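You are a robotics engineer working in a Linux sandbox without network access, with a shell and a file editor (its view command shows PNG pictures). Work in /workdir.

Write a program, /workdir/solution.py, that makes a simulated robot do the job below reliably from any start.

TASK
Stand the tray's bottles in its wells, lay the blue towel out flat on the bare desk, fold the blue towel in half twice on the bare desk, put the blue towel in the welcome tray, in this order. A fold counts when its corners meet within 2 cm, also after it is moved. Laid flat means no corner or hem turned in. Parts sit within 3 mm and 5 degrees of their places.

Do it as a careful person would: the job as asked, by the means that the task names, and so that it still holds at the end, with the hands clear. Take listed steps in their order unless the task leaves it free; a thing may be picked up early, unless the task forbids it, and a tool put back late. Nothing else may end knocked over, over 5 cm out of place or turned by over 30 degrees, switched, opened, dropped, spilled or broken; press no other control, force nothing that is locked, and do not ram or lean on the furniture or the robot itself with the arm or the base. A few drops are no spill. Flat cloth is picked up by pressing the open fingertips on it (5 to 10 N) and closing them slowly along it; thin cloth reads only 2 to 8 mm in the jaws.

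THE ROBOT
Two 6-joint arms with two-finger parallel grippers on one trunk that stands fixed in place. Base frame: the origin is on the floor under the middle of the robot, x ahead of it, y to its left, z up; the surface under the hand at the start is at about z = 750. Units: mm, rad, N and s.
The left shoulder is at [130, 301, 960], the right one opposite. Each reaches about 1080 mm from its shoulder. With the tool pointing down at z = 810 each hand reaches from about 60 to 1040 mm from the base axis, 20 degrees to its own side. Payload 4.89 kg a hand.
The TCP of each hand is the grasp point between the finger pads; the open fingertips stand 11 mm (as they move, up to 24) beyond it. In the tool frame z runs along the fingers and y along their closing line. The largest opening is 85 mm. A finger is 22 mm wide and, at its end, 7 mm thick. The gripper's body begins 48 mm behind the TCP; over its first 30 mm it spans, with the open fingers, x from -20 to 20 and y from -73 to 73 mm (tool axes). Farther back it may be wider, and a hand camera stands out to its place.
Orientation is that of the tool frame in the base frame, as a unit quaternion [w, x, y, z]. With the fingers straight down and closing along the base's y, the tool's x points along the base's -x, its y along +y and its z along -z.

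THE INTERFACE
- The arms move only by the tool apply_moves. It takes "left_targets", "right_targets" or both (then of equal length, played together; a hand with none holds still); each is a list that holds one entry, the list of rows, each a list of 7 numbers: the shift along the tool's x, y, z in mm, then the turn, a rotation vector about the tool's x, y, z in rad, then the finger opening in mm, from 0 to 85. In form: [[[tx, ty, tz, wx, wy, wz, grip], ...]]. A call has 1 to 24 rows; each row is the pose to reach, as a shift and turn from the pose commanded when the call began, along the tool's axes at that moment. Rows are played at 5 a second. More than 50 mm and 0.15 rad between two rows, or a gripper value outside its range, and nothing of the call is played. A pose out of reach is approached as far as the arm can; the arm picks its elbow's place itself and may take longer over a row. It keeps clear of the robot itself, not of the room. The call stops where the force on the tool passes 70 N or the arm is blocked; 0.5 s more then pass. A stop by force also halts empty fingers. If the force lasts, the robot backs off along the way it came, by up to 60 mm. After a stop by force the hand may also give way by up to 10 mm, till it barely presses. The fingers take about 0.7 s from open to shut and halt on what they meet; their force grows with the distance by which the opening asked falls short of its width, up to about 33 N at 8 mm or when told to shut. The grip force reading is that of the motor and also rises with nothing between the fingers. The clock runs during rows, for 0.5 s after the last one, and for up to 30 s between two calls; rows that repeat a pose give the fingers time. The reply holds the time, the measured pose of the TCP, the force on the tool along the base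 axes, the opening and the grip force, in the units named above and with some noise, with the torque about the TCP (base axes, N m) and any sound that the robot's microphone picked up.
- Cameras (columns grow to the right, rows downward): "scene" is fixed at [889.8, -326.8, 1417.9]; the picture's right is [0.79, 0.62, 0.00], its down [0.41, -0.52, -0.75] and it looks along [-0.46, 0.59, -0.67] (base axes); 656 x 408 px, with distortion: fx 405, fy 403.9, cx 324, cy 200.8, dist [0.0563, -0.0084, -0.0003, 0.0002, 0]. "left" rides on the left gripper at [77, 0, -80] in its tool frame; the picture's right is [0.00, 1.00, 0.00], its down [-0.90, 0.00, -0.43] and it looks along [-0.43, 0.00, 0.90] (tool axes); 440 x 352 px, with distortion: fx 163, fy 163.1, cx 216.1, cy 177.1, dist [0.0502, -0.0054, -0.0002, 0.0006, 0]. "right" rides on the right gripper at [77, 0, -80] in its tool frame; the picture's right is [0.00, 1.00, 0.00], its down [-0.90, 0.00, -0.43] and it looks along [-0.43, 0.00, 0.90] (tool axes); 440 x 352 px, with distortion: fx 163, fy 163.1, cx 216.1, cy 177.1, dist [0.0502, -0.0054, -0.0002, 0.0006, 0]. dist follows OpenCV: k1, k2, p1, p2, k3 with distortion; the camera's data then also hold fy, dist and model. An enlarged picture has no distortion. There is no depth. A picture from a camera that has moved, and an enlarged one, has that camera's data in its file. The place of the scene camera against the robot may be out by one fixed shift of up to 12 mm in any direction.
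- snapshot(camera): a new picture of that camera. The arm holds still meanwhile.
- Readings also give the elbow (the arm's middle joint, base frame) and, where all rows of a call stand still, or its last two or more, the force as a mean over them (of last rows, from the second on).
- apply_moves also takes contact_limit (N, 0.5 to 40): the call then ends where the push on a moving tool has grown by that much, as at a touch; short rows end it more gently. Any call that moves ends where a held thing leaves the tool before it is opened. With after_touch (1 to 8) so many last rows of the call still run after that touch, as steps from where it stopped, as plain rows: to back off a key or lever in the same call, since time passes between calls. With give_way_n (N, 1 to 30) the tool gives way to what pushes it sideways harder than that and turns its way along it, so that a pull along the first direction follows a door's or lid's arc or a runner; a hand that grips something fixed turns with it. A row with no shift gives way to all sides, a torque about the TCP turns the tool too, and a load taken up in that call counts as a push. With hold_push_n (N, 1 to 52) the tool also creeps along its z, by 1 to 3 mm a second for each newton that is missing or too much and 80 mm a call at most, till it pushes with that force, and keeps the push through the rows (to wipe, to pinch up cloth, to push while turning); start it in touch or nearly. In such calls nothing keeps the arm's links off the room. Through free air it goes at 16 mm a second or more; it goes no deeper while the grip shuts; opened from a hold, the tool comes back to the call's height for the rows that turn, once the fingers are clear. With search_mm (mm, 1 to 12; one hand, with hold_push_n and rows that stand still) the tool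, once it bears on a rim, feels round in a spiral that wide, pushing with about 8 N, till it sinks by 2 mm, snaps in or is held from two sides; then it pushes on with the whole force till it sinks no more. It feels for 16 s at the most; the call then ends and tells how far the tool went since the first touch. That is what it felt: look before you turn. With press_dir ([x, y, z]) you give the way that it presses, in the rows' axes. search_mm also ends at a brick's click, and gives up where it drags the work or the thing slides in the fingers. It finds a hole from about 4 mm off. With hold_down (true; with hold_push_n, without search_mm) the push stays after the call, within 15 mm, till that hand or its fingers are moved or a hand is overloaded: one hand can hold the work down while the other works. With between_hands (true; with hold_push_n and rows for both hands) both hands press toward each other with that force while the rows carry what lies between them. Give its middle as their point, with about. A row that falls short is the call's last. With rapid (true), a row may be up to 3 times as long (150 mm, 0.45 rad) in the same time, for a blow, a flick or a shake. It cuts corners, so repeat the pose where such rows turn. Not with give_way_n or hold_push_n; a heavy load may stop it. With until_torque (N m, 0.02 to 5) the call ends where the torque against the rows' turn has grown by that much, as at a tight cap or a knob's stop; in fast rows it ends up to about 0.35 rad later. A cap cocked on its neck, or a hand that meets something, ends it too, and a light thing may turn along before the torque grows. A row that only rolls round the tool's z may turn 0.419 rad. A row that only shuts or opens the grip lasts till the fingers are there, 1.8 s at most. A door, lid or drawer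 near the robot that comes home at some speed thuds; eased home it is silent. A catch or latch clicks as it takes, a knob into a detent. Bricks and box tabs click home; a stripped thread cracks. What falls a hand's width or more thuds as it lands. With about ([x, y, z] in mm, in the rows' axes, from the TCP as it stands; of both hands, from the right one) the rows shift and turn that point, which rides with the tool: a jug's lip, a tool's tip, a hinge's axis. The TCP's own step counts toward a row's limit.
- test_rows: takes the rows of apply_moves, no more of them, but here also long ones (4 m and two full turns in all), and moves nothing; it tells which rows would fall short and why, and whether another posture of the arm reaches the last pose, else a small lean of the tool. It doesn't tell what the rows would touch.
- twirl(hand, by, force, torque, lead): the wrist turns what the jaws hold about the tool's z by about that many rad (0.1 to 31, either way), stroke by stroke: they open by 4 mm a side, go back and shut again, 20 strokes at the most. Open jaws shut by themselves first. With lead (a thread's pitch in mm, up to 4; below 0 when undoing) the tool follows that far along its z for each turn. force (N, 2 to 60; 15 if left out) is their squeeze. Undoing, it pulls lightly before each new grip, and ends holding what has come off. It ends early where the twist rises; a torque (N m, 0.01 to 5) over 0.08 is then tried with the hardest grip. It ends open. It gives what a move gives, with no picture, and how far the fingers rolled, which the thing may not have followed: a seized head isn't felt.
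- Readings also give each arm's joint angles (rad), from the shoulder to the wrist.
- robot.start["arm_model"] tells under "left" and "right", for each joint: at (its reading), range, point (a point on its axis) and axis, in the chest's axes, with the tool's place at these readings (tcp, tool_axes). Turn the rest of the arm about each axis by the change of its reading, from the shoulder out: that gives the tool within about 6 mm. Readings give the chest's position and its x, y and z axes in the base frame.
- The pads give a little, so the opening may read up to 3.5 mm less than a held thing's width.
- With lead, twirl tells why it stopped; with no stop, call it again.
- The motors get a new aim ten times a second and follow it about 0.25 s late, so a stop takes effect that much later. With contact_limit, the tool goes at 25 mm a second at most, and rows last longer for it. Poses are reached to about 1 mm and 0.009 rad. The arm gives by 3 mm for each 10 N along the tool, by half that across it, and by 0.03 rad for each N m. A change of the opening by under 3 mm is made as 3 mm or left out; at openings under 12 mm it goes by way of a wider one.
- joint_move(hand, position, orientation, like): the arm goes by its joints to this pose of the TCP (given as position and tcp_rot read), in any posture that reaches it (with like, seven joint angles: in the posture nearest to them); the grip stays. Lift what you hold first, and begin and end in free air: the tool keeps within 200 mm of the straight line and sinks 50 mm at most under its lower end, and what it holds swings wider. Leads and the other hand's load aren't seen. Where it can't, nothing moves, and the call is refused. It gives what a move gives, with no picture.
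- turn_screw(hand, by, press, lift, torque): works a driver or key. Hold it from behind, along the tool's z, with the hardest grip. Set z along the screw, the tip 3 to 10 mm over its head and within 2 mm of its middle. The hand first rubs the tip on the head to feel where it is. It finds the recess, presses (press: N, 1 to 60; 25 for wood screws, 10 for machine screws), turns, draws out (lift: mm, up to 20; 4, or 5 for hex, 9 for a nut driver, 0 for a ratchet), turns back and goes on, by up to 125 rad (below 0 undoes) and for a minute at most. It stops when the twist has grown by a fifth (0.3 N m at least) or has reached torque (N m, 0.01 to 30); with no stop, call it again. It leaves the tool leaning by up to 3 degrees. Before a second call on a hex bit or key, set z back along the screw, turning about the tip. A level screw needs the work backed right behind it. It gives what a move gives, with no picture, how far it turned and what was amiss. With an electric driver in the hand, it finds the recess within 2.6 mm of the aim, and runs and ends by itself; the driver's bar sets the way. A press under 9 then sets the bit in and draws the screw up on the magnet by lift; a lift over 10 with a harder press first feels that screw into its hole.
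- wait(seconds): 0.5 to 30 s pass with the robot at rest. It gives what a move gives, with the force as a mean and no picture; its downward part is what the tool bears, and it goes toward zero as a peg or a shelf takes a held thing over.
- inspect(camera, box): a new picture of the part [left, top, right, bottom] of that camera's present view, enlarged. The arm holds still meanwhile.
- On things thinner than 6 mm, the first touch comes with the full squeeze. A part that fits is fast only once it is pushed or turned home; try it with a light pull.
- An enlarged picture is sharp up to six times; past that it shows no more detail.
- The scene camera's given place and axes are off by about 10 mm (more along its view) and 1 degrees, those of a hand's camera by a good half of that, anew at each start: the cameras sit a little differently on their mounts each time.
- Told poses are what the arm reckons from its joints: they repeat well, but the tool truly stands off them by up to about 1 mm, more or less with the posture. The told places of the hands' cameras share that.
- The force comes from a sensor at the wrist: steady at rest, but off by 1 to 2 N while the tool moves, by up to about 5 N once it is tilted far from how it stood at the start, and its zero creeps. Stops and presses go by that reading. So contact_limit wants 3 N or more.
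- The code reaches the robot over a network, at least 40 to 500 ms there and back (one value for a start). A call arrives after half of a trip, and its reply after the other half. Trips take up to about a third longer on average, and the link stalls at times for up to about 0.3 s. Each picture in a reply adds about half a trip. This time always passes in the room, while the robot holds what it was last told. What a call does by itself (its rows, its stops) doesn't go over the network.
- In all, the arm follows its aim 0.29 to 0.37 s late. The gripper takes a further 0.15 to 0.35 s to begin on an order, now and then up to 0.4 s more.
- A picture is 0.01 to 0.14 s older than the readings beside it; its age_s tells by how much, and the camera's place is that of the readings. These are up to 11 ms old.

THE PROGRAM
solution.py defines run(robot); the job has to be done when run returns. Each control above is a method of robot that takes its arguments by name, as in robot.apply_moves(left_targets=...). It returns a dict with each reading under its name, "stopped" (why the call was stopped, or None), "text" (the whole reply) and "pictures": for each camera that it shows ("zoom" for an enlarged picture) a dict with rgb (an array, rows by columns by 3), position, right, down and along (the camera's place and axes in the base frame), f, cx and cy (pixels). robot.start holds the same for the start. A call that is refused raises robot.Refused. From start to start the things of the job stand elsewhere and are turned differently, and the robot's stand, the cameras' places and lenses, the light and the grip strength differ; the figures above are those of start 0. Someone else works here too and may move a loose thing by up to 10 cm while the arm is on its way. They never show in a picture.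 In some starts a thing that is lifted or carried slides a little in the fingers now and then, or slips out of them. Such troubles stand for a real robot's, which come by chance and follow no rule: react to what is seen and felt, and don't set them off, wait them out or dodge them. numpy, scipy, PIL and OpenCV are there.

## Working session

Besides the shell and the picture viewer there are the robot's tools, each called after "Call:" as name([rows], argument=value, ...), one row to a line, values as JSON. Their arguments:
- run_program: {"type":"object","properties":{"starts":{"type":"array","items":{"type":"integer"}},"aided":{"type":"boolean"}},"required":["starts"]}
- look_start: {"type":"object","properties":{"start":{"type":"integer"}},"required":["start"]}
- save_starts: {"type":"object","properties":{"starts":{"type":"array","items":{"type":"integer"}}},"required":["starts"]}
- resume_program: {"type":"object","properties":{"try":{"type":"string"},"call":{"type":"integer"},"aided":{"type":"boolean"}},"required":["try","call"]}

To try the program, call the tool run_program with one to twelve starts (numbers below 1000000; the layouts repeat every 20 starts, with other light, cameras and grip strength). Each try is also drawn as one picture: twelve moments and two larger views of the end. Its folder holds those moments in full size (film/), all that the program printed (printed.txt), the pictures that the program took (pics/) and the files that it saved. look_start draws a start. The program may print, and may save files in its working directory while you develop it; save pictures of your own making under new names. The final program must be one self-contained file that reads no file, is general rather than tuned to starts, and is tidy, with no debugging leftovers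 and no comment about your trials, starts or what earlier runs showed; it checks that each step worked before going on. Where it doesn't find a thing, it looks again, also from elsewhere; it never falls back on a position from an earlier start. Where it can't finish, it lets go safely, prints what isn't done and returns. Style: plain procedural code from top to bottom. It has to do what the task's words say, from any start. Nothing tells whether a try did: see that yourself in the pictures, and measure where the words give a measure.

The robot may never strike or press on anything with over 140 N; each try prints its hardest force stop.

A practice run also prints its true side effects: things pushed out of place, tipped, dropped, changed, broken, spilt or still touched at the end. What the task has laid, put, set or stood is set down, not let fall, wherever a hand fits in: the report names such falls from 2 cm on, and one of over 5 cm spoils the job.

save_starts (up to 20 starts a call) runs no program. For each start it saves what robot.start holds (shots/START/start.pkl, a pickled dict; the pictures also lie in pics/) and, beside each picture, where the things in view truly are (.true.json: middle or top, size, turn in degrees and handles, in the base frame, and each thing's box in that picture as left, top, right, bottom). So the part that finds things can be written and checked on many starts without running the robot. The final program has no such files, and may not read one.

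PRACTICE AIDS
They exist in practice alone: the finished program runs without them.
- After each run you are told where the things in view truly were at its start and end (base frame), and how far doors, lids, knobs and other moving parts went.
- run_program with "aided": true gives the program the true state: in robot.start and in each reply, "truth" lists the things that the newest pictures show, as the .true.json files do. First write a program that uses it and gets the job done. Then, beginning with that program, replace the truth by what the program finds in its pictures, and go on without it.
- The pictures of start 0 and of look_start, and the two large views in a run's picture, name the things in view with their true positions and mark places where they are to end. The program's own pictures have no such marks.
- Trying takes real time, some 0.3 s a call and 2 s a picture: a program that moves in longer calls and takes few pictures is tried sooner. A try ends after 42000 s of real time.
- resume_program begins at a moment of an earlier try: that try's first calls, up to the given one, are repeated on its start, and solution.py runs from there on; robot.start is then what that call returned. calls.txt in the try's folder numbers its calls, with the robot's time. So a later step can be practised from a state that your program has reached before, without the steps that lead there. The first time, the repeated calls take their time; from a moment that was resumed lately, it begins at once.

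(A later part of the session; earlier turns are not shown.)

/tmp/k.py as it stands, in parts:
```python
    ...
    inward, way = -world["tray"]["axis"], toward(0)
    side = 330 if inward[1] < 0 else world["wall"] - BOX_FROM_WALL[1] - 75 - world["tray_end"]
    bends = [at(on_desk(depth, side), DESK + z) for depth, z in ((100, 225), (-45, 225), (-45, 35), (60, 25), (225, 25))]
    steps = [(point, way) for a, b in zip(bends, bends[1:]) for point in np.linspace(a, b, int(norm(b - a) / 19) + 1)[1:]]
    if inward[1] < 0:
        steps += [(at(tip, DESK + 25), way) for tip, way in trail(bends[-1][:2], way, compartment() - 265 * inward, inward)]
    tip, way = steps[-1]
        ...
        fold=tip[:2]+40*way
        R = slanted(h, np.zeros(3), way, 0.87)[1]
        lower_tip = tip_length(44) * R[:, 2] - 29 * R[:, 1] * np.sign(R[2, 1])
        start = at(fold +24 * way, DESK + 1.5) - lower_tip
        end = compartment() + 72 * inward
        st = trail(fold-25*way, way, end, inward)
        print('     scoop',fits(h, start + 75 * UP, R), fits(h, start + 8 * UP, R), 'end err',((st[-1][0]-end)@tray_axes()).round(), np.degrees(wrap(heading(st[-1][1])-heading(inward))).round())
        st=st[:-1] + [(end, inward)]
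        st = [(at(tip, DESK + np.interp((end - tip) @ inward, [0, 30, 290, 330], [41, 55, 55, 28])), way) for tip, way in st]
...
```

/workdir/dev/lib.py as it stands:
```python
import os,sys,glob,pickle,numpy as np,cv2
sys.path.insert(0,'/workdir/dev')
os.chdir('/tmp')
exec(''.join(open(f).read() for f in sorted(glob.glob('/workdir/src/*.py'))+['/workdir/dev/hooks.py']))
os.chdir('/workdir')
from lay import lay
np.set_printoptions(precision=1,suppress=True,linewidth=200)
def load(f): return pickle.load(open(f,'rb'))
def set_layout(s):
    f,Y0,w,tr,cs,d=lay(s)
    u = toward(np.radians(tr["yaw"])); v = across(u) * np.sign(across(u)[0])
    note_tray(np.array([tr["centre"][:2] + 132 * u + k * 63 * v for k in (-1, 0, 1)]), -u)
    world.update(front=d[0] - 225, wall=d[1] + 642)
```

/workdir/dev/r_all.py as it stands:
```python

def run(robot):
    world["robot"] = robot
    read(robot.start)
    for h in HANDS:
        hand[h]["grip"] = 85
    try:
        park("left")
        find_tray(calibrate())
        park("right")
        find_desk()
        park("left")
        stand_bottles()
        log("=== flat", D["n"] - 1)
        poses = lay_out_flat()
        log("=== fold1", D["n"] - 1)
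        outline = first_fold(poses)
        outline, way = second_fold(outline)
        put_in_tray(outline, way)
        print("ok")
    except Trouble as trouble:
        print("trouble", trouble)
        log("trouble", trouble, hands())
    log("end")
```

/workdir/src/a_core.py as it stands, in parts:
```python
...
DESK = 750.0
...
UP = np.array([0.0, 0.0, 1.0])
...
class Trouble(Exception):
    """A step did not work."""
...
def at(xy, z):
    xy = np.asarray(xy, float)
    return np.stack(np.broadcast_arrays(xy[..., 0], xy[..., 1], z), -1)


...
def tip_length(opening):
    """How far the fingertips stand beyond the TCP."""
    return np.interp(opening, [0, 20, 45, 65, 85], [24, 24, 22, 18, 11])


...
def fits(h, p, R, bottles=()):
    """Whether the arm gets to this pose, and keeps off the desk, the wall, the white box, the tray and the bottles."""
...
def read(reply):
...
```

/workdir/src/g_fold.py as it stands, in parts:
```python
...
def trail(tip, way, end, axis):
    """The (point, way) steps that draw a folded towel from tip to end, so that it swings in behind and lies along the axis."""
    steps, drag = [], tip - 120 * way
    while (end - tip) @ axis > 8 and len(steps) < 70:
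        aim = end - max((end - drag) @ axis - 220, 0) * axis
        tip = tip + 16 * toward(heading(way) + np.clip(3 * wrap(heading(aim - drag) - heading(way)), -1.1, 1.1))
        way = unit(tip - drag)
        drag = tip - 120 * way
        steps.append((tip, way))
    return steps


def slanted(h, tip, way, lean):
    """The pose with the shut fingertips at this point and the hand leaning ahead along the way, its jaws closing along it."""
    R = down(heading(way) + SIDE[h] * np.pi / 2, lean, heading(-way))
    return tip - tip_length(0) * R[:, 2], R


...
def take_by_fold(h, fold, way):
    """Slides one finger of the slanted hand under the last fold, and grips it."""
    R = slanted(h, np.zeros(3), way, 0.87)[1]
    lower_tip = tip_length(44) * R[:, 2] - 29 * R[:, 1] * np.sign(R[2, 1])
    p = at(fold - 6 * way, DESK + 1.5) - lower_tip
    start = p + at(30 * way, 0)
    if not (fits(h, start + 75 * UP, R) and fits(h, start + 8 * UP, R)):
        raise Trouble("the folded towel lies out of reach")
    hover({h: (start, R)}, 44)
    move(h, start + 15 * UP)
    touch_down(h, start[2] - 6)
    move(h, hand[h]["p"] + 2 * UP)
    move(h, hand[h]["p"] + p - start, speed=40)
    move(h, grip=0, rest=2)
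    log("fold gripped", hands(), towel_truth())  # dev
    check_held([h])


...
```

```bash
cd /workdir; python3 - <<'E'
def sub(f, a, b):
    s=open(f).read(); assert s.count(a)==1, (f,a,s.count(a)); open(f,'w').write(s.replace(a,b))
for f in ('src/g_fold.py','/tmp/k.py'):
    sub(f,'side = 330 if','side = 370 if'); sub(f,'[1] - 75 - ','[1] - 110 - '); sub(f,'(225, 25))','(200, 25))'); sub(f,'265 * inward','325 * inward')
sub('src/g_fold.py','-1.1, 1.1','-1.3, 1.3')
E
python3 /tmp/k.py | awk '/^(0|1|6|11|14|17|18) line/{c=4} c-->0'
```

```text
0 line [150,-139] stack tip [141,181] -83.0 -86.0
     leans [0.6, 0.6, 0.6, 0.6, 0.6, 0.6, 0.6, 0.6, 0.6, 0.6, 0.6, 0.6, 0.6, 0.6]
     scoop True True end err [-7.  0.] -1.0
     leans [0.87, 0.87, 0.87, 0.87, 0.87, 0.81, 0.57, 0.33]
1 line [159,-139] stack tip [191,183] -67.0 -94.0
     leans [0.6, 0.6, 0.6, 0.6, 0.6, 0.6, 0.6, 0.6, 0.6, 0.6, 0.6, 0.6, 0.6, 0.6]
     scoop True True end err [ 0. -0.] 2.0
     leans [0.87, 0.87, 0.87, 0.87, 0.87, 0.81, 0.57, 0.33]
6 line [136,-142] stack tip [117,178] -92.0 -84.0
     leans [0.6, 0.6, 0.6, 0.6, 0.6, 0.6, 0.6, 0.6, 0.6, 0.6, 0.6, 0.6, 0.6, 0.6, 0.6]
     scoop True True end err [-6.  0.] -2.0
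     leans [0.87, 0.87, 0.87, 0.87, 0.87, 0.81, 0.57, 0.33]
11 line [159,-139] stack tip [191,183] -67.0 -94.0
     leans [0.6, 0.6, 0.6, 0.6, 0.6, 0.6, 0.6, 0.6, 0.6, 0.6, 0.6, 0.6, 0.6, 0.6]
     scoop True False end err [ 0. -0.] 2.0
     leans [0.77, 0.87, 0.87, 0.87, 0.87, 0.81, 0.57, 0.33]
14 line [165,-137] stack tip [161,188] -75.0 -87.0
     leans [0.6, 0.6, 0.6, 0.6, 0.6, 0.6, 0.6, 0.6, 0.6, 0.6, 0.6, 0.6, 0.6, 0.6]
     scoop True True end err [ 0. -0.] 0.0
     leans [0.87, 0.87, 0.87, 0.87, 0.87, 0.81, 0.57, 0.33]
17 line [142,-205] stack tip [200,-560] 0.0 94.0
     leans [0.35, 0.59, 0.6, 0.6, 0.6, 0.6, 0.6, 0.6, 0.45, 0.25]
     scoop True True end err [-3.  0.] -2.0
     leans [0.51, 0.27, 0.43, 0.67, 0.87, 0.87, 0.87, 0.65, 0.41, 0.17]
18 line [170,-203] stack tip [200,-493] 0.0 93.0
     leans [0.05, 0.25, 0.49, 0.6, 0.6, 0.6, 0.6, 0.43, 0.2, -0.0]
     scoop True True end err [6. 0.] -6.0
     leans [0.52, 0.32, 0.45, 0.69, 0.87, 0.73, 0.49, 0.25]
```

```bash
cd /workdir; python3 - <<'E'
def sub(f, a, b):
    s=open(f).read(); assert s.count(a)==1, (f,a,s.count(a)); open(f,'w').write(s.replace(a,b))
for f in ('src/g_fold.py','/tmp/k.py'):
    sub(f,'side = 370 if','side = 400 if')
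sub('src/g_fold.py','''    R = slanted(h, np.zeros(3), way, 0.87)[1]
    lower_tip = tip_length(44) * R[:, 2] - 29 * R[:, 1] * np.sign(R[2, 1])
    p = at(fold - 6 * way, DESK + 1.5) - lower_tip
    start = p + at(30 * way, 0)
    if not (fits(h, start + 75 * UP, R) and fits(h, start + 8 * UP, R)):
        raise Trouble("the folded towel lies out of reach")
''','''    for lean in (0.87, 0.77, 0.67):
        R = slanted(h, np.zeros(3), way, lean)[1]
        lower_tip = tip_length(44) * R[:, 2] - 29 * R[:, 1] * np.sign(R[2, 1])
        start = at(fold + 24 * way, DESK + 1.5) - lower_tip
        if fits(h, start + 75 * UP, R) and fits(h, start + 8 * UP, R):
            break
    else:
        raise Trouble("the folded towel lies out of reach")
''')
sub('src/g_fold.py','hand[h]["p"] + p - start','hand[h]["p"] - at(30 * way, 0)')
E
python3 /tmp/k.py | grep -A2 line | grep -v leans | paste - - - | cut -c1-130; dev/mk.sh src/*.py dev/hooks.py dev/r_all.py
```

```text
0 line [150,-139] stack tip [134,180] -87.0 -86.0	     scoop True True end err [-8.  0.] -1.0	--
1 line [159,-139] stack tip [187,182] -71.0 -94.0	     scoop True True end err [-2. -0.] 1.0	--
2 line [135,-137] stack tip [159,187] -79.0 -93.0	     scoop True True end err [-1. -0.] 1.0	--
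3 line [159,-139] stack tip [187,182] -71.0 -94.0	     scoop True False end err [-2. -0.] 1.0	--
4 line [134,-134] stack tip [138,195] -85.0 -89.0	     scoop True True end err [2. 0.] -0.0	--
5 line [144,-136] stack tip [162,186] -78.0 -92.0	     scoop True True end err [-4. -0.] 1.0	--
6 line [136,-142] stack tip [108,176] -95.0 -84.0	     scoop True True end err [-7.  0.] -1.0	--
7 line [145,-134] stack tip [158,187] -79.0 -91.0	     scoop True True end err [-5. -0.] 0.0	--
8 line [148,-136] stack tip [166,185] -77.0 -92.0	     scoop True True end err [-4. -0.] 1.0	--
9 line [141,-141] stack tip [122,186] -91.0 -85.0	     scoop True True end err [0. 0.] -1.0	--
10 line [153,-139] stack tip [182,183] -73.0 -94.0	     scoop True True end err [-2. -0.] 1.0	--
11 line [159,-139] stack tip [187,182] -71.0 -94.0	     scoop True False end err [-2. -0.] 1.0	--
12 line [129,-134] stack tip [143,192] -83.0 -91.0	     scoop True True end err [ 0. -0.] 0.0	--
13 line [127,-132] stack tip [137,195] -85.0 -90.0	     scoop True True end err [1. 0.] -0.0	--
14 line [165,-137] stack tip [155,188] -80.0 -87.0	     scoop True True end err [-1. -0.] 0.0	--
15 line [164,-137] stack tip [187,182] -72.0 -93.0	     scoop True True end err [-4. -0.] 1.0	--
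16 line [136,-136] stack tip [135,196] -86.0 -88.0	     scoop True True end err [5. 0.] -0.0	--
17 line [142,-205] stack tip [200,-560] 0.0 94.0	     scoop True True end err [-3.  0.] -2.0	--
18 line [170,-203] stack tip [200,-493] 0.0 93.0	     scoop True True end err [6. 0.] -6.0	--
19 line [144,-137] stack tip [167,185] -77.0 -93.0	     scoop True True end err [-2. -0.] 1.0	
built
```

Call:
run_program(starts=[11,6,17,18,0,1], aided=true)

```text
start 11: the program ran to its end; ended at 387 s after 171 calls; force stops 0; side effects: none; picture: runs/035_start11/film.png
truly, at the start (base frame, mm): welcome tray middle [497.0, -68.0, 764.0], turned -94.0 degrees; mouthwash bottle middle [484.0, 38.0, 798.0], turned -94.0 degrees; mouthwash bottle middle [524.0, -37.0, 798.0], turned -94.0 degrees; mouthwash bottle middle [479.0, -106.0, 798.0], turned -94.0 degrees; blue towel middle [510.0, 312.0, 770.0], its own corners [[518.0, 358.0, 753.0], [584.0, 251.0, 754.0], [512.0, 190.0, 762.0], [403.0, 392.0, 753.0]], 31% lying open; bare desk top [565.0, 144.0, 750.0], turned -90.0 degrees; welcome tray top [499.0, -35.0, 756.0], turned -94.0 degrees; white box middle [762.0, -100.0, 825.0], turned -93.0 degrees; thick USB cable middle [870.0, 116.0, 759.0]
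truly, at the end (base frame, mm): welcome tray middle [497.0, -68.0, 764.0], turned -94.0 degrees; mouthwash bottle middle [425.0, -196.0, 798.0], turned -101.0 degrees; mouthwash bottle middle [489.0, -200.0, 798.0], turned -86.0 degrees; mouthwash bottle middle [551.0, -204.0, 798.0], turned -99.0 degrees; blue towel middle [501.0, -43.0, 768.0], its own corners [[564.0, 56.0, 774.0], [581.0, 48.0, 767.0], [590.0, 41.0, 760.0], [576.0, 35.0, 773.0]], 27% lying open; bare desk top [565.0, 144.0, 750.0], turned -90.0 degrees; welcome tray top [499.0, -36.0, 756.0], turned -94.0 degrees; white box middle [762.0, -100.0, 825.0], turned -93.0 degrees
ok

start 6: the program ran to its end; ended at 452 s after 204 calls; force stops 0; side effects: none; picture: runs/035_start6/film.png
truly, at the start (base frame, mm): welcome tray middle [629.0, 148.0, 764.0], turned -84.0 degrees; mouthwash bottle middle [598.0, 250.0, 798.0], turned -84.0 degrees; mouthwash bottle middle [650.0, 183.0, 798.0], turned -84.0 degrees; mouthwash bottle middle [618.0, 107.0, 798.0], turned -84.0 degrees; blue towel middle [717.0, 511.0, 771.0], its own corners [[723.0, 557.0, 753.0], [794.0, 447.0, 753.0], [730.0, 392.0, 758.0], [614.0, 594.0, 754.0]], 29% lying open; bare desk top [715.0, 344.0, 750.0], turned -90.0 degrees; welcome tray top [625.0, 180.0, 756.0], turned -84.0 degrees
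truly, at the end (base frame, mm): welcome tray middle [628.0, 148.0, 764.0], turned -84.0 degrees; mouthwash bottle middle [578.0, 10.0, 798.0], turned -76.0 degrees; mouthwash bottle middle [641.0, 16.0, 798.0], turned -77.0 degrees; mouthwash bottle middle [705.0, 24.0, 798.0], turned -91.0 degrees; blue towel middle [632.0, 184.0, 767.0], its own corners [[687.0, 286.0, 771.0], [708.0, 281.0, 765.0], [712.0, 270.0, 759.0], [696.0, 273.0, 776.0]], 28% lying open; bare desk top [715.0, 344.0, 750.0], turned -90.0 degrees; welcome tray top [625.0, 181.0, 756.0], turned -84.0 degrees; white box middle [913.0, 100.0, 825.0], turned -93.0 degrees
ok

start 17: the program ran to its end; ended at 937 s after 383 calls; force stops 0; side effects: none; picture: runs/035_start17/film.png
truly, at the start (base frame, mm): welcome tray middle [580.0, 159.0, 764.0], turned 94.0 degrees; mouthwash bottle middle [607.0, 55.0, 798.0], turned 94.0 degrees; mouthwash bottle middle [557.0, 124.0, 798.0], turned 94.0 degrees; mouthwash bottle middle [592.0, 199.0, 798.0], turned 94.0 degrees; blue towel middle [618.0, 460.0, 771.0], its own corners [[625.0, 508.0, 753.0], [696.0, 398.0, 753.0], [622.0, 340.0, 755.0], [516.0, 547.0, 753.0]], 29% lying open; bare desk top [665.0, 294.0, 750.0], turned -90.0 degrees; welcome tray top [582.0, 126.0, 756.0], turned 94.0 degrees; white box middle [863.0, 50.0, 825.0], turned -93.0 degrees
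truly, at the end (base frame, mm): welcome tray middle [590.0, 138.0, 764.0], turned 93.0 degrees; mouthwash bottle middle [519.0, 265.0, 798.0], turned 99.0 degrees; mouthwash bottle middle [583.0, 269.0, 798.0], turned 99.0 degrees; mouthwash bottle middle [647.0, 273.0, 798.0], turned 83.0 degrees; blue towel middle [578.0, -228.0, 762.0], its own corners [[490.0, -160.0, 767.0], [461.0, -172.0, 756.0], [483.0, -162.0, 754.0], [492.0, -161.0, 775.0]], 28% lying open; bare desk top [665.0, 294.0, 750.0], turned -90.0 degrees; welcome tray top [592.0, 105.0, 756.0], turned 93.0 degrees
trouble the folded towel lies out of reach

start 18: the program ran to its end; ended at 732 s after 335 calls; force stops 0; side effects: none; picture: runs/035_start18/film.png
truly, at the start (base frame, mm): welcome tray middle [558.0, -6.0, 764.0], turned 93.0 degrees; mouthwash bottle middle [583.0, -110.0, 798.0], turned 93.0 degrees; mouthwash bottle middle [534.0, -40.0, 798.0], turned 93.0 degrees; mouthwash bottle middle [571.0, 34.0, 798.0], turned 93.0 degrees; blue towel middle [585.0, 377.0, 771.0], its own corners [[588.0, 424.0, 753.0], [656.0, 312.0, 753.0], [591.0, 261.0, 754.0], [476.0, 460.0, 753.0]], 28% lying open; bare desk top [615.0, 194.0, 750.0], turned -90.0 degrees; welcome tray top [559.0, -39.0, 756.0], turned 93.0 degrees
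truly, at the end (base frame, mm): welcome tray middle [557.0, -7.0, 764.0], turned 93.0 degrees; mouthwash bottle middle [485.0, 121.0, 798.0], turned 104.0 degrees; mouthwash bottle middle [549.0, 125.0, 798.0], turned 106.0 degrees; mouthwash bottle middle [613.0, 129.0, 798.0], turned 83.0 degrees; blue towel middle [548.0, -46.0, 767.0], its own corners [[484.0, -148.0, 768.0], [468.0, -141.0, 767.0], [467.0, -125.0, 761.0], [485.0, -135.0, 776.0]], 27% lying open; bare desk top [615.0, 194.0, 750.0], turned -90.0 degrees; welcome tray top [559.0, -40.0, 756.0], turned 93.0 degrees; white box middle [812.0, -50.0, 825.0], turned -93.0 degrees
ok

start 0: the program ran to its end; ended at 381 s after 155 calls; force stops 1, the hardest at 76 N; side effects: none; picture: runs/035_start0/film.png
truly, at the start (base frame, mm): welcome tray middle [592.0, 103.0, 764.0], turned -86.0 degrees; mouthwash bottle middle [565.0, 206.0, 798.0], turned -86.0 degrees; mouthwash bottle middle [615.0, 138.0, 798.0], turned -86.0 degrees; mouthwash bottle middle [580.0, 63.0, 798.0], turned -86.0 degrees; blue towel middle [641.0, 472.0, 771.0], its own corners [[656.0, 516.0, 753.0], [717.0, 399.0, 753.0], [638.0, 362.0, 753.0], [549.0, 562.0, 753.0]], 29% lying open; bare desk top [665.0, 294.0, 750.0], turned -90.0 degrees; welcome tray top [590.0, 136.0, 756.0], turned -86.0 degrees; white box middle [863.0, 50.0, 825.0], turned -93.0 degrees
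truly, at the end (base frame, mm): welcome tray middle [592.0, 103.0, 764.0], turned -86.0 degrees; mouthwash bottle middle [539.0, -34.0, 798.0], turned -81.0 degrees; mouthwash bottle middle [602.0, -29.0, 798.0], turned -81.0 degrees; mouthwash bottle middle [667.0, -24.0, 798.0], turned -94.0 degrees; blue towel middle [543.0, 391.0, 744.0], its own corners [[450.0, 506.0, 638.0], [711.0, 478.0, 756.0], [756.0, 340.0, 766.0], [429.0, 227.0, 718.0]], 56% lying open; bare desk top [665.0, 294.0, 750.0], turned -90.0 degrees; welcome tray top [590.0, 136.0, 756.0], turned -86.0 degrees; thick USB cable middle [970.0, 266.0, 759.0]; battery charger plug middle [1039.0, 249.0, 755.0], turned 100.0 degrees
trouble a hand fell short

start 1: the program ran to its end; ended at 167 s after 108 calls; force stops 0; side effects: none; picture: runs/035_start1/film.png
truly, at the start (base frame, mm): welcome tray middle [497.0, 210.0, 764.0], turned -94.0 degrees; mouthwash bottle middle [485.0, 316.0, 798.0], turned -94.0 degrees; mouthwash bottle middle [525.0, 241.0, 798.0], turned -94.0 degrees; mouthwash bottle middle [479.0, 172.0, 798.0], turned -94.0 degrees; blue towel middle [519.0, 466.0, 772.0], its own corners [[527.0, 509.0, 753.0], [595.0, 401.0, 753.0], [514.0, 347.0, 790.0], [412.0, 546.0, 753.0]], 30% lying open; bare desk top [565.0, 294.0, 750.0], turned -90.0 degrees; welcome tray top [500.0, 243.0, 756.0], turned -94.0 degrees; white box middle [763.0, 50.0, 825.0], turned -93.0 degrees
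truly, at the end (base frame, mm): welcome tray middle [497.0, 210.0, 764.0], turned -94.0 degrees; mouthwash bottle middle [525.0, 236.0, 771.0], turned -121.0 degrees; mouthwash bottle middle [487.0, 78.0, 798.0], turned -92.0 degrees; mouthwash bottle middle [550.0, 73.0, 798.0], turned -100.0 degrees; blue towel middle [519.0, 466.0, 772.0], its own corners [[527.0, 509.0, 753.0], [595.0, 401.0, 753.0], [514.0, 347.0, 790.0], [412.0, 546.0, 753.0]], 30% lying open; bare desk top [565.0, 294.0, 750.0], turned -90.0 degrees; welcome tray top [500.0, 243.0, 756.0], turned -94.0 degrees; white box middle [763.0, 50.0, 825.0], turned -93.0 degrees
trouble a bottle or the tray was not found
```

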